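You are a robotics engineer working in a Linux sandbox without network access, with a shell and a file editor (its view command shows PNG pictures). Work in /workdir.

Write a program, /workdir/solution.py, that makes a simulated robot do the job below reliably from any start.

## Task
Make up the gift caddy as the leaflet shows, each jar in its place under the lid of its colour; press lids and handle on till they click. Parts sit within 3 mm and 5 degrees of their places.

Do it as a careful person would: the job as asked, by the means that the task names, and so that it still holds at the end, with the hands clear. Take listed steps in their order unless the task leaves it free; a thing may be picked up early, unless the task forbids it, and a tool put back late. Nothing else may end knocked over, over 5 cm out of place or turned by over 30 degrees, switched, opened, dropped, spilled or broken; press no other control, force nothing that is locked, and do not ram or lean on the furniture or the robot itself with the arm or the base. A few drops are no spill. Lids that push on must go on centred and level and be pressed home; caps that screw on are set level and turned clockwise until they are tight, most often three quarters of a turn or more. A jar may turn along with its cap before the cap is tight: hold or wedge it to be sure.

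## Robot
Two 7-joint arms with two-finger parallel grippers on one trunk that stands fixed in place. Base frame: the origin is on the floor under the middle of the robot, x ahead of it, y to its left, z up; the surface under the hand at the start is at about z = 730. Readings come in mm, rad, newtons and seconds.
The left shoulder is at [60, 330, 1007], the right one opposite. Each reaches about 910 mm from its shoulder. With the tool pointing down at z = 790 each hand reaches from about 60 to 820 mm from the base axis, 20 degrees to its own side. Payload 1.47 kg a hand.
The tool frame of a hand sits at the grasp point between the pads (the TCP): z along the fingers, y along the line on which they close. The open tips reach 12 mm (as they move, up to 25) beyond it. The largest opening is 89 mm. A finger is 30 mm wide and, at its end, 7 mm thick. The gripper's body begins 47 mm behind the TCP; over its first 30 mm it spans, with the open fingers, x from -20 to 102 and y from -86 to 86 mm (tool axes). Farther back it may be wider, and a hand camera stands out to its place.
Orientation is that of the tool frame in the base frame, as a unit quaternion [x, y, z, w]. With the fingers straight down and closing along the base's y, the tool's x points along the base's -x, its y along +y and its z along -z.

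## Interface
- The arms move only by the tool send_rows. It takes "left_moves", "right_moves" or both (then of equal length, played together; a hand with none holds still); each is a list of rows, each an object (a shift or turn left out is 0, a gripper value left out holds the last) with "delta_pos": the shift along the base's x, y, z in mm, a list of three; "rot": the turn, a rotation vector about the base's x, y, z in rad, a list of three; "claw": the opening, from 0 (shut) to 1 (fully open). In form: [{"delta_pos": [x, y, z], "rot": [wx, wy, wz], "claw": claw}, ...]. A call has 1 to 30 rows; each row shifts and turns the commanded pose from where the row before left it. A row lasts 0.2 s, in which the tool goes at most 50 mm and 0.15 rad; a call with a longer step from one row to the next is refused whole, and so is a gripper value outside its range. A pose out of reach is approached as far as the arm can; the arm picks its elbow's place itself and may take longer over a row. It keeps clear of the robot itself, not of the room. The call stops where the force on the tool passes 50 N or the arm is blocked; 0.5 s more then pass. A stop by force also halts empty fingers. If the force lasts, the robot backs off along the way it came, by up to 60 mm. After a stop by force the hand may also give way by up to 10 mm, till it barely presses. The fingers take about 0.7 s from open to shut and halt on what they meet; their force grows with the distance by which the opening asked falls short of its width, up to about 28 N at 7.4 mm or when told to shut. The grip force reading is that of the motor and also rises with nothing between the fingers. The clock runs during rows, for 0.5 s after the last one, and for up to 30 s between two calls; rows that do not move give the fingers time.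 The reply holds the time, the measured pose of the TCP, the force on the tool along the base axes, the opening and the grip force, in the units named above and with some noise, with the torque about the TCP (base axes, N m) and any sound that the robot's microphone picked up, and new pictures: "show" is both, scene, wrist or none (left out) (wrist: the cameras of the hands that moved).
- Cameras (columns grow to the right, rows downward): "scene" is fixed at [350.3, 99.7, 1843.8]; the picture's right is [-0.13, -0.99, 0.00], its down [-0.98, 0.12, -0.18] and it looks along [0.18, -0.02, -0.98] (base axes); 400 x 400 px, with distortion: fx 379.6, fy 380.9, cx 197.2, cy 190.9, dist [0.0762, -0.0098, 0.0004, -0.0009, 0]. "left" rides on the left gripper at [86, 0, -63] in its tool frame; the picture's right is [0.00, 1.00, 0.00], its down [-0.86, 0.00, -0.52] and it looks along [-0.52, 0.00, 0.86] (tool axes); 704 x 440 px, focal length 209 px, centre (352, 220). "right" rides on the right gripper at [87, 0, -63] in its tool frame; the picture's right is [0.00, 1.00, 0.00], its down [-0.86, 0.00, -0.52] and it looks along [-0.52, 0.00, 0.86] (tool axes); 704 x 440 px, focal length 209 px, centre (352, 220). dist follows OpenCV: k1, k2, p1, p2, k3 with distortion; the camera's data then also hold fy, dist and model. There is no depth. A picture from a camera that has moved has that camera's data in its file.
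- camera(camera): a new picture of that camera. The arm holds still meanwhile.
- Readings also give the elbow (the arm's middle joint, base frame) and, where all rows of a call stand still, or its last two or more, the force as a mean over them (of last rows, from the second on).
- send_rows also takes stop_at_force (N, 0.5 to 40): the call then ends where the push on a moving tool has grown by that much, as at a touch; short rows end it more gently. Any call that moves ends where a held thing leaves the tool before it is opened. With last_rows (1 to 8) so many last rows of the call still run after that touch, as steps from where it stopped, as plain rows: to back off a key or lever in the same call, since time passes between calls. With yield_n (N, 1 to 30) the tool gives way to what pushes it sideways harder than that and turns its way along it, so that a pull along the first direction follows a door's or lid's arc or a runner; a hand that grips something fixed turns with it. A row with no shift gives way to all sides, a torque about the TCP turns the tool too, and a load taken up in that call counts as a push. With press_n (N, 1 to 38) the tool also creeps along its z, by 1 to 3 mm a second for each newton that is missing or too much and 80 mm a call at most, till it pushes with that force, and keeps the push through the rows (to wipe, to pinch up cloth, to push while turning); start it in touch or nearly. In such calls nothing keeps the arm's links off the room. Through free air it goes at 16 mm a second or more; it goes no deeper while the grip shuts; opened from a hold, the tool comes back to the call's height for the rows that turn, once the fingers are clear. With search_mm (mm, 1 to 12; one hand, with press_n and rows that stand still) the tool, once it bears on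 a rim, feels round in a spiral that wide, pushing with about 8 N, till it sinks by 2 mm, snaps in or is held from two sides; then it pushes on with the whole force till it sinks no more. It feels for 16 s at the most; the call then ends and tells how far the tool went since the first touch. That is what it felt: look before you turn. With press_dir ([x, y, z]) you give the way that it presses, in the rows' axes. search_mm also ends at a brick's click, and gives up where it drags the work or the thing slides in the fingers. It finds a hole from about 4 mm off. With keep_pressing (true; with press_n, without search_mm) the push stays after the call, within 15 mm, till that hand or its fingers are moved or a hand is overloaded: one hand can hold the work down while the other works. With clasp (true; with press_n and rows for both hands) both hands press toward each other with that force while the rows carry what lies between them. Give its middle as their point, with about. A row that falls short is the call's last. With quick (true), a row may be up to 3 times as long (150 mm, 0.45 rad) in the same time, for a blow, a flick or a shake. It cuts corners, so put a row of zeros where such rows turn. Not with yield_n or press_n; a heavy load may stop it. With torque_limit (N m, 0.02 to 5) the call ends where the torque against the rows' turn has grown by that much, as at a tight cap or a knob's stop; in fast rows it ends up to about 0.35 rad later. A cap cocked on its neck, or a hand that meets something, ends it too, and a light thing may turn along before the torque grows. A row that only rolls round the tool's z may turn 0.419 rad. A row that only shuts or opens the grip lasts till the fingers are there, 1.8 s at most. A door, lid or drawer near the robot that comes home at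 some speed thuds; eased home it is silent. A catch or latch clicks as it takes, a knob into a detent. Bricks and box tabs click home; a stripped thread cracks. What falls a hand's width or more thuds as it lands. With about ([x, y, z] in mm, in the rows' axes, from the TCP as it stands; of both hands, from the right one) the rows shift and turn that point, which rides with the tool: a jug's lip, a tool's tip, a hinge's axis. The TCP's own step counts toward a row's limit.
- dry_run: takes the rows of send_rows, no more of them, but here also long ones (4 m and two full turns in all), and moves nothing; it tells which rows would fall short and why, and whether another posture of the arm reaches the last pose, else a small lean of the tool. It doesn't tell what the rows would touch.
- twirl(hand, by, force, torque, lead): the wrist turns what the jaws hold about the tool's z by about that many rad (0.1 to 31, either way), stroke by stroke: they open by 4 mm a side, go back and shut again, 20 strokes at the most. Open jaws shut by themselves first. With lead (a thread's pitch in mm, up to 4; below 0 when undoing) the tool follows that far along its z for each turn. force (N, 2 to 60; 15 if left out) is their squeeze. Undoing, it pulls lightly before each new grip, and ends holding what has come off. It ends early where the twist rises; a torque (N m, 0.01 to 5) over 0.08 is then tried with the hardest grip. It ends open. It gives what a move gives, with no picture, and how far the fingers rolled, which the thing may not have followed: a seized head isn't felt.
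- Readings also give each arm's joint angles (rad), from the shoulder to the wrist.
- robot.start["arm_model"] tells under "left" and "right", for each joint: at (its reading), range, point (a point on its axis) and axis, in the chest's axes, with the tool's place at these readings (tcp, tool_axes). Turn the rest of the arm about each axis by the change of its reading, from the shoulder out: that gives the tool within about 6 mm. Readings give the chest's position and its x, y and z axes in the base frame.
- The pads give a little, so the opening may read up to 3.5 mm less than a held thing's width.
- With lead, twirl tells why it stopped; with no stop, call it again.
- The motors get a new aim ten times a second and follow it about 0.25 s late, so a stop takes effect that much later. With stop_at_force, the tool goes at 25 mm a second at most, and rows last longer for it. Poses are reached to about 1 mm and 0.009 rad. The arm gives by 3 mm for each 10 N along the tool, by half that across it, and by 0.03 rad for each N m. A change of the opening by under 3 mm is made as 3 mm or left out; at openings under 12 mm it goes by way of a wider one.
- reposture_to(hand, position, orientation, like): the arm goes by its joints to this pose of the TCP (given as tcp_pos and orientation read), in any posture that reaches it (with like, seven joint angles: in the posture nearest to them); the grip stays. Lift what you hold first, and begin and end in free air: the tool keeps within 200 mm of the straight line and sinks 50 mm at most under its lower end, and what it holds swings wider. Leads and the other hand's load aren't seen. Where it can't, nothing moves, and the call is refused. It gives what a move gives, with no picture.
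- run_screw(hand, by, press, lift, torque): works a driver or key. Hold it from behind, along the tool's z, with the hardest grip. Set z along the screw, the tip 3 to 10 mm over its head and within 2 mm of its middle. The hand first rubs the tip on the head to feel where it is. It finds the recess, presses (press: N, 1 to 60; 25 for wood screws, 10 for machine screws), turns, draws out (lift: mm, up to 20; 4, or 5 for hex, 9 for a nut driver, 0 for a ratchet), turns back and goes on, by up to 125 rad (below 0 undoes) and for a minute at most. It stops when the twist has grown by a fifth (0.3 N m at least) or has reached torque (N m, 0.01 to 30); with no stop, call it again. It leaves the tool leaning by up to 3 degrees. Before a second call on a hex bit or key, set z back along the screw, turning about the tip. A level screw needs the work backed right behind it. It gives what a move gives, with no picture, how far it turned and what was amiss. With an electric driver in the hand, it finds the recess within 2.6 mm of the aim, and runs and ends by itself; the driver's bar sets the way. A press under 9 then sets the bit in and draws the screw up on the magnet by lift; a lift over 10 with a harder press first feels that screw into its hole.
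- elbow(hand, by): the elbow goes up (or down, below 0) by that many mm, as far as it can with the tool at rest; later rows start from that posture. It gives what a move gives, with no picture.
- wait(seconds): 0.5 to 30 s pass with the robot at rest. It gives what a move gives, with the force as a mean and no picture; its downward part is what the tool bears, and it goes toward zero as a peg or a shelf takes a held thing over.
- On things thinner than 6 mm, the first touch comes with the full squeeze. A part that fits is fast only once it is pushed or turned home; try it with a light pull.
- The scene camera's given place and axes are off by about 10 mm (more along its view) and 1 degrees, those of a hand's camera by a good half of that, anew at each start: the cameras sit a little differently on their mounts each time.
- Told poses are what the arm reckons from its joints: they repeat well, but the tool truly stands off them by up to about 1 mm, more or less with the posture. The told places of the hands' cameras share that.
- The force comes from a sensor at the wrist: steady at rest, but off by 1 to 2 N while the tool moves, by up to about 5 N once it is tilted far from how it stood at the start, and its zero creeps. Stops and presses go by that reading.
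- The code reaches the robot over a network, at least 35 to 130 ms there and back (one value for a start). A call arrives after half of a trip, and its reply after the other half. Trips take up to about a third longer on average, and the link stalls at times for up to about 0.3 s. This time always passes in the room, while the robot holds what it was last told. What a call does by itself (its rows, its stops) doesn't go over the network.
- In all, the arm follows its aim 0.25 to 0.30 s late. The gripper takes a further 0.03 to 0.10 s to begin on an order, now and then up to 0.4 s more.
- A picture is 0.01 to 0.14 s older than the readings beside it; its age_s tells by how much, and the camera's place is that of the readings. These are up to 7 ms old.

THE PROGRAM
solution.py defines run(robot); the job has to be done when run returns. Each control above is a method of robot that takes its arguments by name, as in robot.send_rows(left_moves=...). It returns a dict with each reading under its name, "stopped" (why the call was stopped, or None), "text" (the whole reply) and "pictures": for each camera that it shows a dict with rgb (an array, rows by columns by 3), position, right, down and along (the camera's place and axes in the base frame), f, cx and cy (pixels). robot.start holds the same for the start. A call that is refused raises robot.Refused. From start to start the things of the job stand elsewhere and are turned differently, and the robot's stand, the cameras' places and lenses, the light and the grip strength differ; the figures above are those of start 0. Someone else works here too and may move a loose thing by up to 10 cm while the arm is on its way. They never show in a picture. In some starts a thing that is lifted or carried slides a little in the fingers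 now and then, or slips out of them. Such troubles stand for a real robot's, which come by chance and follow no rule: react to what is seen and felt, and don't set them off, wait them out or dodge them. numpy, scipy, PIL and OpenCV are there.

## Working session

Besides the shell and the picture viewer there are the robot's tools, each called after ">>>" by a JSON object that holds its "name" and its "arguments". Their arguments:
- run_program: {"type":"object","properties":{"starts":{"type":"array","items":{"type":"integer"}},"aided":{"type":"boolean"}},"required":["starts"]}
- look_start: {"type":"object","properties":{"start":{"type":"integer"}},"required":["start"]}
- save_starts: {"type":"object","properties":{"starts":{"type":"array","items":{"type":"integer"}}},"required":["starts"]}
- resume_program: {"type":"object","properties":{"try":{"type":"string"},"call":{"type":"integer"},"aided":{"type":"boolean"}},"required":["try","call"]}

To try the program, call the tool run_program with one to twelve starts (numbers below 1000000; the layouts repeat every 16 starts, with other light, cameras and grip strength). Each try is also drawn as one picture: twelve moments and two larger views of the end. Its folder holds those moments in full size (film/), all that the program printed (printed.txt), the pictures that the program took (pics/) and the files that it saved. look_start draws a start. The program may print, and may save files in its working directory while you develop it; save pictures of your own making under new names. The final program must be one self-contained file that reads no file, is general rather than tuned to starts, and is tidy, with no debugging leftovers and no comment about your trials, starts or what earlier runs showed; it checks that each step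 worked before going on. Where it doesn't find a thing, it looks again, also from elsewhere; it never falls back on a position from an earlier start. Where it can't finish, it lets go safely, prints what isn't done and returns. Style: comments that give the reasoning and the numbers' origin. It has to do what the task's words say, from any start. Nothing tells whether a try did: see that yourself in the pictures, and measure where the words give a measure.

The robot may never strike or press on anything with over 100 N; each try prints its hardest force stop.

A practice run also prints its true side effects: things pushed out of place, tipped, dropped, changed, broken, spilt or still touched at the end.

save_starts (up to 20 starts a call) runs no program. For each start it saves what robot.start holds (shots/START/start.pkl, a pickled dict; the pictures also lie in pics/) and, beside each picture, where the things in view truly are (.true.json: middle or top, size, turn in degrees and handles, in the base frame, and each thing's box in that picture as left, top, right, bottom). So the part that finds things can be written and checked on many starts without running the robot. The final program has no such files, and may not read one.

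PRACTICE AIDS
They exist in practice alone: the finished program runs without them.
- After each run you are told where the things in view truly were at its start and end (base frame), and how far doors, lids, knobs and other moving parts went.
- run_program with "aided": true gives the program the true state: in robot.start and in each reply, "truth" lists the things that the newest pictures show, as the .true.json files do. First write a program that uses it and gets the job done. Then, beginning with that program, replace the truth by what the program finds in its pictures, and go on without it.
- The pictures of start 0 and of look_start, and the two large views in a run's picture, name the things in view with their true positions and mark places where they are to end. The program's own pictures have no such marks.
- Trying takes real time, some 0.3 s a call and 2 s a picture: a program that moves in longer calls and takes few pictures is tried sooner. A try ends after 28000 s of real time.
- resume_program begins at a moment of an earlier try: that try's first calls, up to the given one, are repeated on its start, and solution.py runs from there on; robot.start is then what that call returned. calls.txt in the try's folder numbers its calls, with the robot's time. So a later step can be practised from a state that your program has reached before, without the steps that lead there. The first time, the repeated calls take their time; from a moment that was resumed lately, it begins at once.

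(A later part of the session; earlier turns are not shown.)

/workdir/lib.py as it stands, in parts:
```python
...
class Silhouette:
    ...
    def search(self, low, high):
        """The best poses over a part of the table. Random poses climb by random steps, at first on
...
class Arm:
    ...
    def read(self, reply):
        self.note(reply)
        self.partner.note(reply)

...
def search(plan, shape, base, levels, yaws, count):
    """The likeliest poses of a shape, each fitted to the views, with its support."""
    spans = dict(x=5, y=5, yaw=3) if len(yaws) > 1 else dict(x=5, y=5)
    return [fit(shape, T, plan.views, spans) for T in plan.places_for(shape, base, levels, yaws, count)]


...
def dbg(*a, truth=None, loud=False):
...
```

View /workdir/tmp/sheet.png

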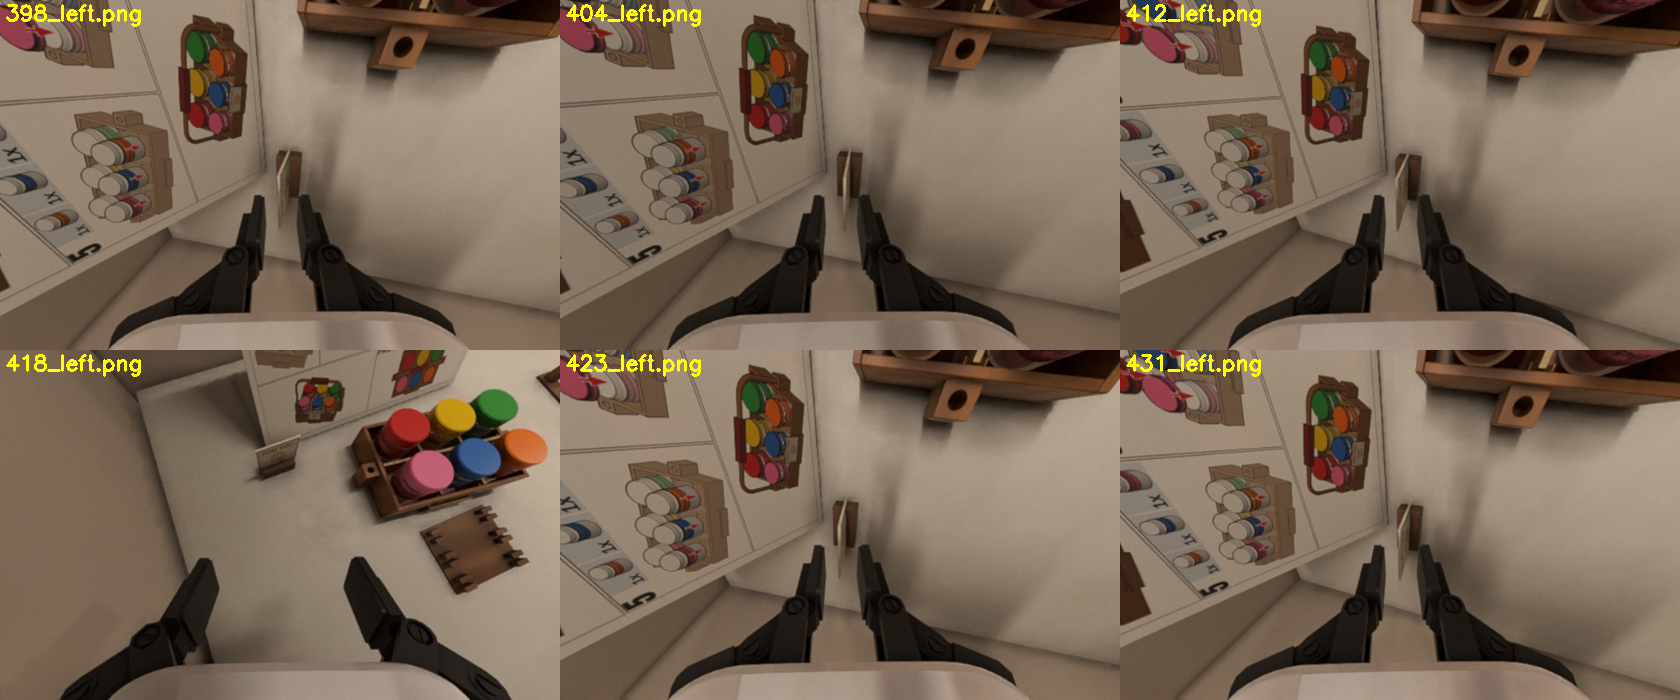

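```bash
cd /workdir && cat > tmp/cardstat.py <<'E'
import glob,re,collections
rows=[]
for f in sorted(glob.glob('runs/0[3-6]*_start*/dbg.txt')):
    L=open(f).read().split('\n')
    for i,l in enumerate(L):
        m=re.search(r' card: (\w+) cost ([\d.]+) tilt (\d+) x (-?\d+) yaw (-?\d+) -> (-?\d+)',l)
        if m:
            nxt=L[i+1:i+6]
            g=next((x for x in nxt if 'gripped' in x or 'no grip' in x),None)
            stuck=any('stuck' in x for x in nxt)
            if g:
                rows.append((int(m[3]),f.split('/')[1],m[1],m[4],m[5],g[10:70],stuck))
                
by=collections.defaultdict(list)
for r in rows: by[r[0]].append(r)
for t in sorted(by):
    ops=[float(re.search(r'(gripped|no grip) ([\d.]+)',r[5])[2]) for r in by[t]]
    print(t,len(by[t]),'stuck',sum(r[6] for r in by[t]),'nogrip',sum('no grip' in r[5] for r in by[t]),'open',min(ops),max(ops), sorted({int(r[1].split('start')[1])%16 for r in by[t]}))
for r in rows:
    if r[0]>=10: print(r)
E
python tmp/cardstat.py
```

```text
0 9 stuck 0 nogrip 9 open 0.0 0.0 [1]
13 56 stuck 3 nogrip 1 open 3.0 4.6 [0, 1, 2, 3, 4, 5, 6, 7, 8, 9, 10, 11, 12, 13, 14, 15]
18 3 stuck 1 nogrip 2 open 4.2 4.6 [11]
19 2 stuck 0 nogrip 2 open 4.6 4.6 [11]
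(13, '031_start38', 'left', '28', '-91', '  gripped 3.9 [-0.5 -0.  -0. ] [-2.9  0.3  0.6]', False)
(13, '031_start39', 'left', '28', '-91', '  gripped 4.1 [ 0.2 -0.  -0.4] [-3.3  0.4  1.6]', False)
(13, '031_start40', 'left', '28', '-91', '  gripped 3.9 [ 0.1 -0.  -0.4] [-2.9  0.2  1.1]', False)
(13, '031_start41', 'left', '28', '-90', '  gripped 3.8 [-0.2 -0.  -0.4] [-2.9 -0.4  0.6]', False)
(13, '031_start42', 'left', '28', '-91', '  gripped 4.1 [-0.  -0.   0.2] [-2.6  0.1  1.4]', False)
(13, '031_start43', 'left', '28', '-92', '  gripped 4.0 [-0.1 -0.  -0.3] [-2.6 -0.3  1.3]', False)
(13, '031_start44', 'left', '28', '-90', '  gripped 4.0 [-0.1 -0.   0.1] [-3.   0.1  1. ]', False)
(13, '031_start45', 'left', '28', '-90', '  gripped 3.9 [ 0.  -0.   0.1] [-2.9  0.   1.5]', False)
(13, '032_start46', 'left', '28', '-90', '  gripped 4.0 [-0.6 -0.  -0.4] [-3.1  0.2  1.5]', False)
(13, '032_start47', 'left', '-28', '-90', '  gripped 4.2 [ 0.3 -0.   0.9] [-2.6  0.1  2.1]', False)
(13, '032_start48', 'left', '28', '-90', '  gripped 4.0 [-0.4 -0.  -0. ] [-3.1 -0.7  1.1]', False)
(13, '032_start49', 'left', '28', '-90', '  gripped 4.0 [-0.1 -0.  -0.1] [-3.1 -0.4  1.3]', False)
(13, '032_start50', 'left', '-28', '-90', '  gripped 3.8 [ 0.1 -0.   0.3] [-2.4  0.1  1.2]', False)
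(13, '032_start51', 'left', '28', '-90', '  gripped 4.1 [-0.3 -0.  -0.1] [-2.7 -0.9  0.9]', False)
(13, '032_start52', 'left', '-28', '-90', '  gripped 4.1 [-0.4 -0.  -0.1] [-3.1  0.   1.4]', False)
(13, '032_start53', 'left', '28', '-90', '  gripped 3.9 [-0.1 -0.  -0.1] [-2.6 -0.2  1. ]', False)
(13, '032_start54', 'left', '28', '-91', '  gripped 4.0 [ 0.4 -0.   0.5] [-2.6  0.1  0.2]', False)
(13, '032_start55', 'left', '28', '-90', '  gripped 4.0 [-0. -0. -0.] [-2.9  0.2  0.8]', False)
(13, '032_start56', 'left', '28', '-90', '  gripped 4.0 [ 0.1 -0.   0.1] [-2.6  0.5  1.2]', False)
(13, '032_start57', 'left', '28', '-91', '  gripped 4.0 [ 0.1 -0.   0.2] [-2.1  0.3  1.4]', False)
(13, '045_start94', 'left', '28', '-90', '  gripped 4.5 [-0.5 -0.   0.1] [-3.4 -0.3  1.3]', False)
(13, '046_start104', 'left', '28', '-90', '  gripped 4.1 [-0.2 -0.   0. ] [-3.  0.  1.]', False)
(13, '046_start94', 'left', '28', '-90', '  gripped 4.5 [ 0.2 -0.  -0.7] [-4.   0.2  1.6]', False)
(13, '048_start108', 'left', '28', '-90', '  gripped 4.0 [-0.  -0.   0.1] [-3.  -0.2  2. ]', False)
(13, '048_start113', 'left', '28', '-90', '  gripped 3.6 [-0.4 -0.  -0.3] [-2.1 -0.4  0.8]', False)
(13, '050_start113', 'left', '28', '-90', '  gripped 3.6 [-0.  -0.  -0.1] [-1.9  0.1  0.2]', False)
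(13, '051_start113', 'left', '28', '-90', '  gripped 3.6 [ 0.1 -0.   0. ] [-1.4  0.   0.4]', False)
(13, '052_start113', 'left', '28', '-90', '  gripped 3.6 [ 0.2 -0.   0.4] [-1.5 -1.1  0.7]', False)
(13, '055_start131', 'left', '28', '-90', '  gripped 4.2 [ 0.5 -0.  -0.2] [-3.2  0.1  1.9]', False)
(13, '055_start136', 'left', '28', '-90', '  gripped 4.0 [-0.  -0.   0.3] [-2.7 -0.1  0.8]', False)
(13, '059_start136', 'left', '28', '-90', '  gripped 4.0 [ 0.  -0.   0.2] [-3.4  0.3  1.6]', False)
(13, '060_start131', 'left', '28', '-90', '  gripped 4.2 [ 0.1 -0.   0.4] [-2.8 -0.3  1.9]', False)
(13, '060_start140', 'left', '28', '-91', '  gripped 3.6 [ 0.4 -0.   0.4] [-1.8  0.4  0.7]', False)
(13, '060_start142', 'left', '28', '-90', '  gripped 4.0 [-0.2 -0.   0.3] [-2.8 -0.2  1.1]', False)
(13, '060_start144', 'left', '28', '-90', '  gripped 4.1 [-0.8 -0.   0.5] [-2.5 -0.8  1. ]', False)
(13, '060_start145', 'left', '28', '-90', '  gripped 4.0 [ 0.1 -0.  -0.2] [-2.6  0.   0.8]', False)
(13, '060_start146', 'left', '-28', '-90', '  gripped 4.1 [ 0.5 -0.  -0.1] [-2.6 -0.1  1.4]', False)
(13, '060_start147', 'left', '28', '-90', '  gripped 4.1 [-0.6 -0.   0.1] [-2.5  0.1  0.8]', False)
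(13, '060_start148', 'left', '-28', '-90', '  gripped 4.0 [-0.3 -0.  -0.1] [-2.6 -0.4  1.2]', False)
(13, '060_start149', 'left', '28', '-91', '  gripped 3.9 [ 0.1 -0.  -0.1] [-2.6  0.1  0.8]', False)
(13, '060_start150', 'left', '28', '-91', '  gripped 4.0 [-0.5 -0.  -0.3] [-3.1 -0.3  1.1]', False)
(13, '061_start136', 'left', '28', '-90', '  gripped 4.0 [-0.2 -0.   0.4] [-3.1  0.2  1.1]', False)
(13, '061_start143', 'left', '-28', '-91', '  gripped 4.0 [ 0.1 -0.  -0.2] [-2.9  0.3  1.1]', False)
(13, '061_start151', 'left', '28', '-90', '  gripped 4.2 [ 0.7 -0.   0.4] [-2.9  0.4  1.1]', False)
(13, '061_start152', 'left', '28', '-91', '  gripped 4.1 [-0.1 -0.   0.4] [-2.8 -0.7  1.1]', False)
(13, '061_start153', 'left', '28', '-90', '  gripped 4.1 [ 0.3 -0.  -0.7] [-3.5  0.2  1.7]', False)
(13, '061_start154', 'left', '28', '-91', '  gripped 4.0 [-0.3 -0.  -0. ] [-2.8 -0.1  0.6]', False)
(13, '061_start155', 'left', '28', '-91', '  no grip 4.6 None [ 0.7 -0.3  0.5]', False)
(13, '061_start155', 'left', '28', '-90', '  gripped 3.0 [ 0.3 -0.   0.9] [-2.4  0.8  2.5]', True)
(13, '061_start155', 'left', '28', '-90', '  gripped 3.4 [-0.2  0.  -0.3] [ 3.2 -0.1  0.3]', True)
(18, '061_start155', 'left', '28', '-90', '  gripped 4.2 [ 0.4 -0.   0.3] [-2.2  0.5  0.9]', True)
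(18, '061_start155', 'left', '28', '-90', '  no grip 4.6 None [ 0.7  0.4  0.4]', False)
(18, '061_start155', 'left', '28', '-90', '  no grip 4.6 None [ 1.  -0.1  0.6]', False)
(13, '061_start155', 'left', '28', '-90', '  gripped 3.4 [ 0.6  0.  -0. ] [ 1.4  0.3  0.1]', True)
(19, '061_start155', 'left', '28', '-90', '  no grip 4.6 None [-0.  -0.6 -0.6]', False)
(19, '061_start155', 'left', '28', '-90', '  no grip 4.6 None [ 0.4  0.1 -0.3]', False)
(13, '061_start156', 'left', '28', '-91', '  gripped 4.0 [ 0.2 -0.  -0. ] [-2.8 -0.4  0.7]', False)
(13, '061_start157', 'left', '28', '-93', '  gripped 4.3 [ 0.3 -0.   0. ] [-3.2 -0.2  1.5]', False)
(13, '061_start158', 'left', '28', '-90', '  gripped 4.2 [-0.7 -0.   0.4] [-2.9 -0.4  0.7]', False)
(13, '061_start159', 'left', '-28', '-90', '  gripped 3.9 [-0.2 -0.  -0.2] [-2.5  0.3  0.6]', False)
(13, '061_start160', 'left', '28', '-90', '  gripped 4.1 [ 0.  -0.   0.2] [-2.7  0.2  0.6]', False)
```

```bash
cd /workdir && cat src/80_planning* src/40_hand*
```

```text
# ---------------------------------------------------------------- planning

RISE = 45.0     # things are reached and left by at least this much of straight way up
SLIDE = 20.0    # about as far as a thing can slide down between the pads and still be held
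# Where one hand can hold a thing for the other to take: between the shoulders, above all else.
MEETINGS = [standing(x, y, TABLE + 210) @ turn for x, y in ((560, -40), (560, 40), (620, 0)) for turn in ANY_WAY[::2]]
DRAG = 50.0     # a stroke of the fingertips; after a longer one they would run off a rolling jar
HOVER = SLIDE + 8       # how far above its surroundings a load waits for the last look


def strain(arm, T, opening, obstacles, spare):
    """How awkward it is for the hand to come straight down to T; infinite if it can't, with some
    mm and degrees to spare."""
    twist = abs(wrapped(yaw_of(T) - arm.bearing(T[:3, 3])))
    lean = 180 - tilt_of(T)
    # The last joint turns by 172 degrees either way; a leaning hand's camera meets the arm sooner.
    if twist + spare > (168 if lean < 10 else 133):
        return np.inf
    if not (arm.reaches(T, spare) and arm.reaches(backed(T, RISE), spare)):
        return np.inf
    # A hand on its side comes from where its shoulder is, or it would cross the other arm.
    if abs(T[2, 1]) > 0.7 and T[:3, 2] @ unit(T[:3, 3] - arm.linkage.shoulder) < 0.7:
        return np.inf
    gap = 12.0
    for height in (0, 15, RISE):
        gap = clearance(carry(backed(T, height), hand_skin(opening)), obstacles, gap)
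        if gap < 0.1 + spare / 3:
            return np.inf
    # A gap of only 2 mm weighs as much as 84 degrees of lean: a tight spot is worse than an odd posture.
    return 14 / gap + twist / 45 + lean / 12 + max(0, arm.linkage.stretch(raised(T, RISE)) - 590) / 10


def easiest(arm, poses, grasp, opening, obstacles, count, spare=3):
    """The easiest few of a thing's poses at which the hand can hold it by this grasp, with their strain."""
    rated = sorted(((strain(arm, T @ grasp, opening, obstacles, spare), T) for T in poses), key=lambda pair: pair[0])
    fitting = ((cost, T) for cost, T in rated if cost < np.inf
               and any(clearance(arm.links(q), obstacles) > spare for q in arm.linkage.postures(T @ grasp)))
    return list(itertools.islice(fitting, count))


def can_close(T, kind, obstacles):
    """Whether nothing else stands between the fingers when they come to grip a thing."""
    return all(clearance(carry(T, hand_skin(opening)), obstacles, 1) > 0
               for opening in range(kind.width, kind.gaps[0], 6))


def drawn_in(arm, T, by=0):
    """T, drawn toward the table's front middle by some mm, or as far as the arm's reach demands."""
    inward = unit(np.r_[300 - T[0, 3], -T[1, 3], 0])
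    return shifted(T, inward * max(by, 1.3 * (arm.linkage.stretch(T) + 2 - arm.FARTHEST)))


def straight(arm, joints, *poses):
    """The joints every 25 mm on a straight way from pose to pose; None if the arm can't follow."""
    way = [joints]
    for A, B in zip(poses, poses[1:]):
        for share in np.linspace(0, 1, steps_between(A, B, 25) + 1)[1:]:
            way.append(arm.linkage.follow(way[-1], between(A, B, share)))
            if way[-1] is None:
                return None
    return way


@dataclasses.dataclass
class Way:
    up: list                # the poses up to where the hand crosses over
    down: list              # the poses from where it has crossed
    joints: np.ndarray      # the arm's joints when it has crossed
    swings: bool            # whether it crosses by the joints rather than in a straight line
    then: list              # the poses to which it can go on


def route(arm, joints, start, goal, skin, obstacles, swings, then=(), like=None):
    """The lowest clear way from start to goal that goes up, across and down, and from which the arm
    can go straight on to some further poses; None if there is none. A swing by the joints gets more
    room, since its way is less exactly known, and must keep a load upright; it ends in a posture
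    like the given joints, else in one of the usual ones."""
    margin = 22 if swings else 9

    def tools(way):
        return [arm.linkage.forward(q)[0] for q in way]

    def gap(way):
        return min(clearance(carry(T, skin), obstacles) for T in tools(way))

    def room(way):
        return min(clearance(arm.links(q), obstacles) for q in way)

    def crossings(q, A, B):
        if not swings:
            yield straight(arm, q, A, B)
            return
        for end in arm.linkage.postures(B) if like is None else (straight(arm, like, goal, B) or [])[-1:]:
            way = list(np.linspace(q, end, int(np.abs(end - q).max() / 0.04) + 2))
            if not arm.load or all(T[2, :3] @ start[2, :3] > 0.93 for T in tools(way)):
                yield way

    for inset, rise in itertools.product((0, 60, 130), (0, 15, 30, 50, 75, 100, 130, 165, 200, 240)):
        level = min(start[2, 3], goal[2, 3]) + rise
        up, down = ([raised(T, min(RISE, height)), drawn_in(arm, raised(T, height), inset)]
                    for T in (start, goal) for height in [max(0, level - T[2, 3])])
        if min(clearance(carry(T, skin), obstacles) for T in (up[1], down[1])) < margin:
            continue
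        lifting = straight(arm, joints, start, up[0])
        # The arm leaves as it has come, though its elbow may stand some mm from where it was planned.
        rising = lifting and room(lifting) > min(0, room([joints]) - 8) and straight(arm, lifting[-1], *up)
        for crossing in crossings(rising[-1], up[1], down[1]) if rising else ():
            sinking = crossing and gap(crossing) > margin - 2 and straight(arm, crossing[-1], down[1], down[0])
            ending = sinking and straight(arm, sinking[-1], down[0], goal, *then)
            if (ending and gap(rising[1:] + sinking) > 0
                    and room(rising + crossing + sinking + ending) > min(0, room(rising[:1]) - 2)):
                return Way(up, [down[1], down[0], goal], crossing[-1], swings, then)
    return None


@dataclasses.dataclass
class Choice:
    """How to take a thing."""
    arm: Arm
    kind: Kind
    grasp: np.ndarray       # the tool's pose in the thing's frame ...
    turn: np.ndarray        # ... after this turn of the thing, which leaves it the same
    joints: np.ndarray      # the posture in which the arm comes above it
    goal: np.ndarray        # the pose that it can then be brought to


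def outlook(target, bearing, slope, distance):
    """The tool's pose from which its camera sees the target along a bearing, at `slope` degrees
    from straight down. The target then shows in the upper half of the picture, clear of the fingers."""
    ray, axes = tool_axes(bearing, slope)[:, 2], tool_axes(bearing, slope + 8)
    return pose(target - distance * ray - axes @ CAMERA_AT, axes)


def outlooks(arm, target, aside):
    """Poses for a look at a target, the best first: steeply from the front, or flatly from some
    degrees aside, which shows heights."""
    return [outlook(target, arm.bearing(target) + aside * share, slope, distance)
            for share in (1, 0.5) for slope in ((35, 25, 15) if aside else (15, 28, 40)) for distance in (290, 350)]


# ---------------------------------------------------------------- the hand (tool frame)

WIDE_OPEN = 88.8
PAD_WIDTH = 30.0


def tip_length(opening):
    """How far the tips reach beyond the TCP: they swing on 55 mm links, from 12 mm to 25 mm."""
    return np.sqrt(55 ** 2 - (opening / 2 - 8.9) ** 2) - 29.8


def fingers(opening):
    """Each finger as boxes: its 7 mm end, its shank, and the links that flare out behind it."""
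    tip, inner = tip_length(opening), opening / 2
    steps = ((0, 12, 7), (12, 42, 14), (42, 60, 30), (60, 85, 45))   # from, to behind the tip; thickness
    return [box((-15, 15), (side * inner, side * (inner + thick)), (tip - back, tip - front))
            for side in (1, -1) for front, back, thick in steps]


HAND_BODY = [
    box((-26, 32), (-55, 55), (-90, -44)),       # housing, front part
    box((-38, 40), (-48, 48), (-190, -90)),      # housing, back part and flange
    box((-58, -33), (-19, 19), (-121, -81)),     # cable box
]
HAND_CAMERA = box((40, 114), (-46, 46), (-102, -60))
CAMERA_AT = np.array([86.0, 0, -64])


@functools.cache
def hand_skin(opening):
    """Rows of a point on the hand and the radius that it stands for: the finger ends are known
    closely, the rest only to some 4 mm."""
    parts = fingers(opening)
    fine, coarse = parts[:2] + parts[4:6], parts[2:4] + parts[6:] + HAND_BODY + [HAND_CAMERA]
    return np.vstack([np.c_[points, np.full(len(points), radius)]
                      for solids, spacing, radius in ((fine, 8, 0), (coarse, 16, 4))
                      for points in (solid.skin(spacing) for solid in solids)])


def pad_points(opening):
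    """Points half way between the pads, as rows of point and radius."""
    return np.array([(x, 0, tip_length(opening) - back, 0) for x in (-12, 0, 12) for back in (0, 10, 20)])


def pinch(x, level, yaw, tilt, width):
    """The tool's pose, in a thing's frame, for taking it from above at x. The fingers' lowest
    corner is at the given level, and the more they lean, the nearer that corner they touch."""
    axes, slant = tool_axes(yaw, tilt), np.sin(np.radians(tilt))
    aside = np.clip(18 * slant, -7, 7)
    touch = x, 0, level + PAD_WIDTH / 2 * abs(slant) - aside * slant
    return pose(touch - axes @ (-aside, 0, tip_length(width)), axes)


def fingertips_on(point, axes):
    """The tool's pose in which the shut fingers touch a point from above; if they lean, with a corner."""
    return pose(point - axes @ (np.clip(-100 * axes[2, 0], -13, 13), 0, tip_length(0)), axes)


# The outline of the open fingers' ends as the hand's own camera sees it. Their edges are rounded,
# so it lies a little inside the boxes above.
FINGER_OUTLINE = Shape([], [edge for s in (1, -1) for edge in (
    line((-11, s * 45.8, 12.2), (11, s * 45.8, 12.2), spacing=1),
    line((-15, s * 44.85, 7), (-15, s * 44.85, -20), spacing=1),
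    line((15, s * 47.5, 10.2), (15, s * 50, 10.2), spacing=0.3),
    line((15, s * 52.1, 8), (15, s * 52.1, 2), spacing=0.5))])
```

```bash
cd /workdir && cat src/10_geometry*; cat build.py
```

```text
"""Makes up the gift caddy in the leaflet's order: long divider, short dividers, jars, lids, card, handle.

Both hand cameras first look over the table. That reveals their true mounts, and the kit is found by
laying each part's edges on the pictures. Then each part is looked at from close by, gripped by the
hand that can best bring it to its place, looked at again over the caddy, set in by feel and checked.
What has been moved or has slipped is searched for, set upright if need be, and taken anew.

Lengths are in mm, forces in N and angles in degrees unless told otherwise. Poses are in the base frame.
"""

import contextlib
import dataclasses
import functools
import itertools

import cv2
import numpy as np
from scipy import fft
from scipy.optimize import least_squares, linear_sum_assignment
from scipy.spatial.transform import Rotation

X, Y, UP = np.eye(3)
inverse = np.linalg.inv


# ---------------------------------------------------------------- poses (4 x 4, mm and degrees)

def pose(place=(0, 0, 0), axes=np.eye(3)):
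    T = np.eye(4)
    T[:3, :3], T[:3, 3] = axes, place
    return T


def spin(axis, degrees):
    return Rotation.from_rotvec(np.radians(degrees) * np.asarray(axis, float)).as_matrix()


def standing(x, y, z, yaw=0.0):
    return pose((x, y, z), spin(UP, yaw))


def shifted(T, by):
    return pose(T[:3, 3] + by, T[:3, :3])


def raised(T, by):
    return shifted(T, by * UP)


def backed(T, by):
    """A tool's pose drawn back between its pads: straight up if they stand upright, and the more
    along the fingers the flatter they lie."""
    up = UP - T[2, 1] * T[:3, 1]
    return shifted(T, by * unit(up - (1 - np.linalg.norm(up)) * T[:3, 2]))


def swung(axis, degrees, pivot):
    """A turn about an axis through the pivot."""
    R = spin(axis, degrees)
    return pose(pivot - R @ pivot, R)


def carry(T, points):
    """Points moved by T; columns beyond the third ride along unchanged."""
    points = np.array(points, float)
    points[..., :3] = points[..., :3] @ T[:3, :3].T + T[:3, 3]
    return points


def turn_between(A, B):
    """The rotation vector (base axes, rad) that takes A's axes to B's."""
    return Rotation.from_matrix(B[:3, :3] @ A[:3, :3].T).as_rotvec()


def between(A, B, share):
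    turn = Rotation.from_rotvec(share * turn_between(A, B)).as_matrix()
    return pose(A[:3, 3] + share * (B[:3, 3] - A[:3, 3]), turn @ A[:3, :3])


def steps_between(A, B, length):
    """How many steps lead from A to B if each goes at most that many mm, or 3 mrad for each mm."""
    return int(max(np.linalg.norm(B[:3, 3] - A[:3, 3]), np.linalg.norm(turn_between(A, B)) / 0.003) / length) + 1


def yaw_of(T):
    return np.degrees(np.arctan2(T[1, 0], T[0, 0]))


def tilt_of(T):
    """By how many degrees the z axis is off the upright."""
    return np.degrees(np.arccos(np.clip(T[2, 2], -1, 1)))


def wrapped(degrees):
    return (degrees + 180) % 360 - 180


def unit(v):
    return v / (np.linalg.norm(v, axis=-1, keepdims=True) + 1e-12)


def tool_axes(yaw, tilt, roll=0):
    """Fingers down with the camera toward yaw; tilt leans the tips that way, roll sideways."""
    return spin(UP, yaw) @ spin(Y, -tilt) @ spin(X, 180 + roll)
"""build.py [dev] [resume=RUN:PART] [extra.py ...] | final"""
import glob,sys,base64,zlib,pickle,ast
s=''.join(open(f).read() for f in sorted(glob.glob('src/*.py')))
open('lib.py','w').write(s+open('dev_log.py').read())
args=sys.argv[1:]
if 'final' in args:
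    lines=s.split('\n'); kill=set()
    for node in ast.walk(ast.parse(s)):
        if isinstance(node,ast.Expr) and isinstance(node.value,ast.Call) and getattr(node.value.func,'id','')=='dbg':
            kill|=set(range(node.lineno-1,node.end_lineno))
    s='\n'.join(l for i,l in enumerate(lines) if i not in kill); assert 'dbg' not in s; compile(s,'s','exec')
    open('solution.py','w').write(s)
elif args:
    s+=open('dev_log.py').read()
    for a in args:
        if a.startswith('resume='):
            run,k=a[7:].split(':'); d=sorted(glob.glob(f'runs/{run}*'))[-1]; b=open(f'{d}/state_{int(k):02d}.pkl','rb').read()
            s+=f"RESUME = {base64.b64encode(zlib.compress(b))!r}\n"; print(d,'call',pickle.loads(b)['n'])
        elif a.endswith('.py'): s+=open(a).read()
    open('solution.py','w').write(s)
```

```bash
cd /workdir && cat src/75_table*; cat dev_log.py | head -120
```

```text
# ---------------------------------------------------------------- what stands where

# The leaflet's plan of the jars, back row first and from left to right, in the caddy's frame.
CELLS = dict(red=(36, 72), yellow=(36, 0), green=(36, -72), pink=(-36, 72), blue=(-36, 0), orange=(-36, -72))
LID_HOME = 60.0         # a closed lid's underside above the jar's
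LIDS_TOP = FLOOR + LID_HOME + LID_HEIGHT
CARD_FALL = 8.0         # the card slides the last mm by itself, where the lids leave no room for a finger
HANDLE_HOME = 10.0
# From its seat to where a card stands on the pocket's front wall and leans on the caddy's rim.
PERCHED = pose((0, -3.5, POCKET_TOP - POCKET_FLOOR), spin(X, -10))

# Where the left camera goes to see the table (place, yaw, tilt, roll); the right one mirrors it.
# The turns about all three axes are what reveals the camera's mount.
SURVEY = [((560, 250, 1090), 0, 30, 0), ((700, 260, 1060), 0, 48, 0), ((620, 100, 1070), -45, 25, 15),
          ((520, 120, 1050), -90, 10, 0), ((560, 330, 1050), 55, 15, -15), ((480, 200, 1080), -20, 38, -18),
          ((600, 60, 1020), -10, 5, 0)]
TOP = (270, -620), (1010, 720)      # the corners of the part of the table where the kit is laid out
WHOLE_TOP = (190, -620), (1010, 720)    # a jar can roll right up to the front edge

TUMBLING = dict(x=4, y=4, z=4, roll=8, pitch=4, yaw=4)      # the spans of a fit in all freedoms
SLOTTED = dict(x=3, y=1, z=6, roll=3, pitch=3)              # those for a flat part in its slot


def overviews(arm, offset=(0, 0, 0)):
    """The tool's poses for a look over the table."""
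    return [pose(np.add(place, offset) * (1, arm.sign, 1) - axes @ CAMERA_AT, axes) for place, yaw, tilt, roll in SURVEY
            for axes in [tool_axes(arm.sign * yaw, tilt, arm.sign * roll)]]


def search(plan, shape, base, levels, yaws, count):
    """The likeliest poses of a shape, each fitted to the views, with its support."""
    spans = dict(x=5, y=5, yaw=3) if len(yaws) > 1 else dict(x=5, y=5)
    return [fit(shape, T, plan.views, spans) for T in plan.places_for(shape, base, levels, yaws, count)]


class Table:
    """The arms, the kit and all that is in their way."""

    def __init__(self, robot):
        self.robot, self.arms = robot, [Arm(robot, "left"), Arm(robot, "right")]
        self.arms[1].partner, self.arms[0].partner = self.arms
        self.caddy = Thing("caddy", CADDIES)
        self.dividers = [Thing("long divider", LONG, standing(0, 0, FLOOR, 90), "pale"),
                         Thing("first short divider", SHORT, standing(0, 36, FLOOR), "pale"),
                         Thing("second short divider", SHORT, standing(0, -36, FLOOR), "pale")]
        self.jars = [Thing(f"{colour} jar", JARS, standing(*cell, FLOOR), colour) for colour, cell in CELLS.items()]
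        self.lids = [Thing(f"{jar.colour} lid", LIDS, raised(jar.seat, LID_HOME), jar.colour) for jar in self.jars]
        self.card = Thing("card", CARDS, standing(-78.5, 0, POCKET_FLOOR, -90))
        self.handle = Thing("handle", HANDLES, standing(0, 0, HANDLE_HOME, 90), "red")
        self.parts = [*self.dividers, *self.jars, *self.lids, self.card, self.handle]
        self.fixtures, self.ground, self.rack, self.leaflet = [], [], [], None

    def solids(self, *but):
        """All that is known to stand there, but for some things and whatever rides with them."""
        things = [thing for thing in [self.caddy] + self.parts
                  if thing.local is not None and thing not in but and thing.parent not in but]
        return self.fixtures + [solid for thing in things for solid in thing.solids()]

    def obstacles(self, arm, *but, other_rests=False):
        return self.solids(arm, *but) + arm.partner.solids(other_rests) + self.ground

    def look(self, arm):
        return arm.view(arm.picture(), arm.pose, arm.partner.hand())

    def survey(self):
        """Finds the cameras' mounts and everything on the table; if need be, from more places."""
        views, points = [], []
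        # The left elbow may begin right next to the wall.
        self.arms[0].leave_wall()
        for arm in self.arms[::-1]:
            arm.swing(arm.rest, arm.rest_joints)
            arm.grip(WIDE_OPEN)
        # What is still faint after a second round will be seen from nearer before it is gripped.
        for offset, least in (((0, 0, 0), SURE + 0.04), ((-70, -30, -20), FAINT + 0.03)):
            for arm in self.arms:
                pictures, tools = [], []
                for T in overviews(arm, offset):
                    if any(arm.swing(T, joints) for joints in arm.linkage.postures(T)):
                        pictures.append(arm.picture())
                        tools.append(arm.pose)
                arm.swing(arm.rest, arm.rest_joints)
                arm.mount, seen = calibrate(pictures, tools, arm.mount)
                arm.white = white_of(map(arm.view, pictures, tools))
                points.append(seen)
                views += map(arm.view, pictures, tools)
            plan = Plan(views, *TOP)
            missing = self.identify(plan, least)
            if not missing:
                self.leaflet = find_leaflet(np.vstack(points), views, self.caddy.pose[:3, 3])
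                self.fixtures += LEAFLET.at(self.leaflet)
                self.add_wall(find_wall(plan))
                self.ground = [Clutter(plan, self.solids()), box((200, 1200), (-1500, 1500), (TABLE - 40, TABLE))]
                return
        raise Trouble("can't find the " + ", ".join(missing))

    def add_wall(self, wall):
        self.fixtures.append(wall)
        for arm in self.arms:
            arm.linkage.leftmost = wall.T[1, 3] - wall.half[1] - 170

    def identify(self, plan, least):
        """Finds the kit in a plan of the whole table, and tells what lacks the least support."""
        views, base, missing = plan.views, TABLE + STAND_FLOOR, []
        for thing in self.parts:
            thing.local = None

        def best(name, found):
            T, support = max(found, key=lambda pair: pair[1], default=(pose(), 0))
            dbg(name, T[:3, 3], round(yaw_of(T), 1), round(support, 2))
            if support < least:
                missing.append(name)
            return T

        self.caddy.put(CADDIES.right_way(best("caddy", search(plan, CADDY, TABLE, (RIM,), range(0, 180, 3), 3)), views))
        # A flat part alone looks like any straight edge, so each is searched for with its stand.
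        filled = sum((shape.moved(slot) for shape, slot in RACK_SLOTS), RACK)
        rack = best("dividers", search(plan, filled, base, (40, -2), range(0, 360, 3), 3))
        for divider, (shape, slot) in zip(self.dividers, RACK_SLOTS):
            divider.put(fit(shape, rack @ slot, views, dict(x=8, y=2, yaw=1))[0])
        self.handle.put(best("handle", search(plan, HANDLE + HANDLE_STAND, base, (BAR, 35.5, -2), range(0, 180, 3), 3)))
        self.rack = RACK.at(rack)
        self.fixtures = self.rack + HANDLE_STAND.at(self.handle.pose)
        # The card has play in its stand, so it is fitted once more by itself.
        stands = search(plan, CARD + CARD_STAND, base, (68, 14.5, -4), range(0, 180, 6), 12)
        card = best("card", [fit(CARD, T, views, dict(x=3, y=3), CARD_STAND.at(T))
                             for T, _ in stands if self.has_room(CARD, T)])
        self.card.put(CARDS.right_way(card, views))
        self.fixtures += CARD_STAND.at(card)
        for things in (self.jars, self.lids):
            kind = things[0].kind
            found = [(T, support) for T, support in search(plan, kind.shape, TABLE, kind.levels, (0,), 16)
                     if support > least and self.has_room(kind.shape, T)]
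            tints = [tint_at(kind.paint, T, views, kind.shape.at(T)) for T, _ in found]
            errors = np.array([[mismatch(tint, thing.colour) for tint in tints] for thing in things])
            # A lid faintly resembles the jar of its colour; a tenth more support outweighs a better hue.
            costs = np.where(errors < 1, errors - [10 * support for _, support in found], 1)
            named = {i: j for i, j in zip(*linear_sum_assignment(costs)) if errors[i, j] < 1}
            for i, thing in enumerate(things):
                if i in named:
                    thing.put(found[named[i]][0])
                else:
                    missing.append(thing.name)
            dbg([(thing.colour, *thing.pose[:2, 3].round().astype(int).tolist()) for thing in things if thing.local is not None])
        return missing

    def fitted(self, thing, views, spans, frame=None, guess=None, kind=None):
        """A thing's pose as new views show it, and its support. The fit starts from its known pose
        and the spans count in a level frame there, unless others are given."""
        guess = thing.pose if guess is None else guess
        frame = standing(*guess[:3, 3], yaw_of(guess)) if frame is None else frame
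        local = inverse(frame) @ guess
        riders = [solid for part in self.parts if part.parent is thing
                  for solid in part.kind.shape.at(guess @ part.local)]
        T, support = fit((kind or thing.kind).shape.moved(local), frame, views, spans, self.solids(thing) + riders)
        return T @ local, support

    def refit(self, thing, views, spans, near=0):
        """Corrects a thing's pose from new views, and tells whether they bear it out."""
        T, support = self.fitted(thing, views, spans)
        dbg(f"  fit {thing.name}: {support:.2f}", (T - thing.pose)[:3, 3], np.degrees(turn_between(thing.pose, T)), truth=(thing, T))
        # Faint edges, such as a clear jar's from above, will do if they are just where expected.
        is_near = np.linalg.norm((T - thing.pose)[:3, 3]) < max(near, thing.kind.near)
        seen = support > (FAINT if is_near else thing.kind.sure)
        if seen:
            thing.put(T, thing.parent)
        return seen

    def has_room(self, shape, T, *but):
        """Whether a shape at T rests on something and is a thing of its own, not some known thing
        seen again: a clear jar's foot looks much like a lid, and the caddy's wall like a divider."""
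        points, solids = carry(T, shape.skin[:, :3]), self.solids(*but)
        height, gaps = points[:, 2].min() - TABLE, np.array([solid.distance(points) for solid in solids])
        if height < -12 or min(gaps.min(), height) > 10:
            return False
        if shape in (LONG_DIVIDER, SHORT_DIVIDER):
            # It is only 4 mm thick, and may lie face to face with something.
            return np.percentile(gaps.min(axis=0), 75) > 3
        if shape is LID and height > 0.5:
            # It is hollow, so off the table it can hang right over the rack's posts.
            gaps = gaps[[solid not in self.rack for solid in solids]]
        return np.median(gaps.min(axis=0)) > 5

    def sightings(self, thing, views, guesses, spans, astray):
        """Support and pose for those guesses at a thing that the views bear out."""
        def possible(T):
            # The leaflet shows the lids nearly life-size; a fit to those reaches through its face.
            if BEHIND_LEAFLET.placed(self.leaflet).distance(carry(T, kind.shape.skin[:, :3])).min() < 0:
                return False
            # Where a thing would be all but hidden, any stray edge would bear it out.
            tint = thing.colour and tint_at(kind.paint, T, views, kind.shape.at(T) + self.solids(thing), 0.2)
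            # In the caddy's shade a divider takes on the dark wood's hue.
            return ((not thing.colour or mismatch(tint, thing.colour) < 1 + 0.25 * (thing in self.dividers))
                    and self.has_room(kind.shape, T, thing, *astray))

        for T in guesses:
            kind = thing.upright_kind.when(T)
            if possible(T):
                for _ in range(2):
                    frame = T @ pose(kind.shape.edges[:, :3].mean(axis=0))
                    frame = frame if spans is TUMBLING else pose(frame[:3, 3])
                    T, support = self.fitted(thing, views, spans, frame, T, kind)
                dbg("  candidate", thing.name, T[:3, 3], T[:3, 2], round(support, 2), truth=(thing, T))
                if support > SURE and possible(T):
                    yield support, kind.right_way(T, views)

    def standing_still(self, thing, plan, astray):
        """The sightings of a thing that has only been moved."""
        kind = thing.upright_kind
        base = TABLE + STAND_FLOOR * (thing in (self.card, self.handle))
        guesses = plan.places_for(kind.shape, base, kind.levels, (0,) if kind.is_round else range(0, 180, 3), 40)
        if thing is self.card and thing.origin is not None:
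            # Any straight edge looks like its top, but away from the caddy it can stand only in its stand.
            guesses = [T for T in guesses if np.linalg.norm((T - thing.origin)[:3, 3]) < 25]
        return list(self.sightings(thing, plan.views, guesses, dict(x=6, y=6, yaw=4), astray))

    def in_cells(self, jar, views):
        """The sightings of a jar that has dropped into a free cell, either way up. The wood tinges
        its label there, so the crackers have to tell the colour."""
        for cell in (self.caddy.pose @ other.seat for other in self.jars if other is jar or not other.done):
            if mismatch(tint_at(CRACKERS, cell, views, self.solids(jar)), jar.colour) < 1:
                for guess in (cell, cell @ swung(X, 180, JAR_HEIGHT / 2 * UP)):
                    T, support = self.fitted(jar, views, dict(x=7, y=7), cell, guess, JARS.when(guess))
                    dbg("  in cell", T[:3, 3], round(support, 2), truth=(jar, T))
                    if support > SURE:
                        yield support, T

    def at_pocket(self, views):
        """The sighting of the card in its pocket or, if that fits clearly better, on it. Its upright
        edges fit either pose."""
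        seat = self.caddy.pose @ self.card.seat
        low, high = (self.fitted(self.card, views, SLOTTED, guess=seat @ T) for T in (pose(), PERCHED))
        dbg("  low, high", round(low[1], 2), round(high[1], 2))
        T, support = high if high[1] > low[1] + 0.08 else low
        return [(support, T)] * (support > SURE)

    def tumbled(self, thing, plan, astray):
        """The sightings of a thing that may have fallen in any way. Those fits that are free to tilt
        count a little less, and less still where they leave some of the colour uncovered."""
        kind = thing.upright_kind
        outline = Silhouette(kind.paint, thing.colour, plan.views, self.solids(thing, *astray))
        # Shade and shine shift a hue by up to 30 degrees, and some crackers are as pale as the dividers.
        alike = [part for part in self.jars + self.lids + [self.handle]
                 if abs(COLOURS[part.colour][0] - COLOURS[thing.colour][0]) < 30]
        for part in alike + (self.dividers + self.jars) * (thing in self.dividers):
            if part is not thing:
                outline.discount(carry(part.pose, part.kind.shape.skin[:, :3]))
        for _ in range(3):
            guesses = outline.search(plan.corner, plan.places[-1, -1])
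            best, most = guesses[0], max(1e-6, outline.score(guesses[0]))
            dbg("  scores", best[:3, 3], np.round([100 * outline.score(T) / most for T in guesses]))
            # The colour doesn't tell up from down, nor where the handle's legs are.
            rolls = range(0, 360, 10) if thing is self.handle else (0, 180)
            guesses = [T @ swung(X, roll, outline.middle) for T in guesses[:12 // len(rolls) or 1] for roll in rolls]
            found = [(support - 1.08 + outline.score(T) / most, T)
                     for support, T in self.sightings(thing, plan.views, guesses, TUMBLING, astray)]
            # Most likely it rests squarely, on one of its ends or sides: on the table, or across the rack.
            if kind.is_round:
                turns = [np.eye(3), spin(X, 180)] + [spin(UP, yaw) @ spin(Y, 90) for yaw in range(0, 180, 30)]
                levels = [0]
            else:
                turns = [spin(UP, yaw_of(best)) @ spin(X, roll) for roll in range(0, 360, 90)]
                levels = [0, STAND_FLOOR + RACK_POSTS] * (thing in self.dividers)
            rests = [kind.shape.resting(axes, TABLE + level) for axes in turns for level in levels]
            guesses = [shifted(T, carry(best - T, outline.middle) * (1, 1, 0)) for T in rests]
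            spans = dict(x=10, y=10, yaw=15 if kind.is_round else 3)
            for support, T in self.sightings(thing, plan.views, guesses, spans, astray):
                if kind.is_round or clearance(carry(T, kind.shape.skin), self.solids(thing, *astray)) > -1.5:
                    found.append((support, T))
            if found:
                break
            outline.discount(carry(best, kind.paint[:, :3]))
        return found

    def locate(self, thing, plan, *astray):
        """The best sighting of a thing in a plan, in a list that is empty if there is none."""
        def weighed(merit, T):
            # Crackers show edges everywhere, but their saturation is about 0.3, a label's 0.5 and more.
            label = tint_at(JARS.paint, T, plan.views, JAR.at(T) + self.solids(thing)) if thing in self.jars else 1
            return merit * min(1, abs(label) / 0.5), T

        found = [] if thing in self.dividers else self.standing_still(thing, plan, astray)
        if thing in self.jars:
            found += self.in_cells(thing, plan.views)
        if thing is self.card and thing.origin is not None:
            found += self.at_pocket(plan.views)
        if thing.colour and not any(weighed(*seen)[0] > SURE + 0.15 for seen in found):
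            found += self.tumbled(thing, plan, astray)
        found = sorted(itertools.starmap(weighed, found), key=lambda seen: seen[0])
        dbg("  merits", thing.name, [round(float(merit), 2) for merit, _ in found[-5:]], truth=(thing, found[-1][1]) if found else None)
        return [(merit, T) for merit, T in found[-1:] if merit > 0]


# ---- DEV ONLY: log every call
import pickle as _pk, time as _tm
_S = dict(t=0, truth=[], n=0, f=None)
def dbg(*a, truth=None, loud=False):
    s = ' '.join(str(x) for x in a)
    if truth and _S['truth']:
        thing, T = truth; key = thing.name.split()[-1].replace('jar', 'cracker')
        c = [t for t in _S['truth'] if key in t['name'] and (thing.colour in (None, 'pale') or key == 'handle' or thing.colour in t['name'])]
        h = dict(caddy=23, divider=20, cracker=35, lid=7, card=34, handle=72)[key]
        mid = carry(T, (-4 * (key == 'caddy'), 0, h))
        if c:
            t = min(c, key=lambda t: np.linalg.norm(mid - t['centre'])); s += f"  ERR {mid - t['centre']}"
    if _S['f'] is None: _S['f'] = open('dbg.txt', 'w')
    print(f"{_S['n']:3d} {_S['t']:5.0f} {s}", file=_S['f'], flush=True)
    if s.startswith('cpu'): print(f"{_S['n']} t{_S['t']:.0f} {s[:150]}")
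class _Logged:
    def __init__(s, robot):
        s._r = robot; s.Refused = robot.Refused; s.start = robot.start; s._f = open('log.pkl', 'wb'); s._put('start', {}, robot.start)
    def _put(s, name, kw, r):
        if isinstance(r, dict) and r.get('pictures'):
            r = dict(r, pictures={k: dict(v, rgb=cv2.imencode('.png', v['rgb'])[1]) for k, v in r['pictures'].items()})
        _pk.dump((name, kw, r), s._f); s._f.flush()
    def __getattr__(s, name):
        f = getattr(s._r, name)
        def call(**kw):
            _S['n'] += 1
            try: r = f(**kw)
            except s.Refused as e:
                s._put(name, kw, 'REFUSED ' + str(e)); dbg('   REFUSED', name, str(e)[:200], loud=True); raise
            s._put(name, kw, r); _S['t'] = r.get('t', _S['t'])
            if r.get('pictures') and r.get('truth'): _S['truth'] = r['truth']
            if r.get('stopped') and 'changed by' not in r['stopped']: dbg('   [stop]', r['stopped'][:150], loud=True)
            if r.get('heard'): dbg('   [heard]', r['heard'], loud=r['heard'] != 'snap')
            return r
        return call
RESUME = None; NOSAVE = False
def _state(job):
    own = {id(x): i for i, x in enumerate(job.arms + [job.caddy] + job.parts)}
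    return dict(n=_S['n'], mounts=[a.mount for a in job.arms], idle=[a.idle_force for a in job.arms], white=[a.white for a in job.arms],
                things=[(own.get(id(t.parent)), t.local) for t in [job.caddy] + job.parts],
                fixtures=[(s.T, s.half, s.is_round) for s in job.fixtures + job.ground[1:]], room=(job.ground[0].corner, job.ground[0].room.clip(0, 60).round().astype(np.uint8)),
                start={k: v for k, v in job.arms[0].robot.start.items() if k in ('arm_model', 'chest position', 'chest axes')})
def _restore(job, st):
    own = job.arms + [job.caddy] + job.parts
    for a, m, f in zip(job.arms, st['mounts'], st['idle']): a.mount, a.idle_force = m, f
    for a, w in zip(job.arms, st.get('white', ())): a.white = w
    for t, (p, l) in zip(own[2:], st['things']): t.parent, t.local = None if p is None else own[p], l
    S = [Solid(*x) for x in st['fixtures']]; c = Clutter.__new__(Clutter); c.corner, c.room = st['room'][0], np.where(st['room'][1] == 60, 80, st['room'][1]).astype(np.float32)
    job.fixtures, job.ground = S[:-2], [c, S[-1]]; job.add_wall(S[-2]); job.rack = S[:3]; job.leaflet = S[-3].T @ inverse(LEAFLET.solids[0].T)
_look = Table.look
def _tagged(job, arm):
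    v = _look(job, arm); v.n, v.side = _S['n'], arm.side; return v
Table.look = _tagged
def _record(job, thing, views, spans, frame, T):
    plain = lambda S: [(s.T, s.half, s.is_round) for s in S]
    with open(_S.get('fits', 'fits.pkl'), 'ab') as f:
        _pk.dump(dict(name=thing.name, T=T, frame=frame, spans=spans, held=thing.parent in job.arms, placed=thing.parent is job.caddy, others=plain(job.solids(thing)),
                      views=[(v.n, v.side, v.camera, plain(v.blind)) for v in views if hasattr(v, 'n')], truth=_S['truth']), f)
_fitted = Table.fitted
def _recorded(job, thing, views, spans, frame=None, guess=None, kind=None):
    if guess is None: _record(job, thing, views, spans, frame, thing.pose)
    return _fitted(job, thing, views, spans, frame, guess, kind)
Table.fitted = _recorded
_persist = Job.persist
def _saving(job, step, *how):
    if step == job.install:
        part = how[0]
        if RESUME and part.parent is job.caddy: return
        if 'fits' not in _S and not NOSAVE: _pk.dump(_state(job), open(f'state_{job.parts.index(part):02d}.pkl', 'wb'))
    return _persist(job, step, *how)
Job.persist = _saving
_run = run
def run(robot):
    np.set_printoptions(precision=1, suppress=True, linewidth=170, sign=' ')
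    t = _tm.process_time()
    robot = _Logged(robot)
    if RESUME:
        import base64, zlib
        st = _pk.loads(zlib.decompress(base64.b64decode(RESUME))); _S['n'] = st['n']
        robot.start = dict(robot.start, **st['start'])
        robot.start['pictures'] = {h: dict(position=[0, 0, 0], right=X, down=Y, along=UP) for h in ('left', 'right')}
        Job.survey = lambda job: _restore(job, st)
    job = Job(robot); job.run()
    if _S['truth']:
        r = robot.camera(camera='scene'); _pk.dump(r.get('truth'), open('end_truth.pkl', 'wb'))
    dbg('cpu', round(_tm.process_time() - t), loud=True)
```

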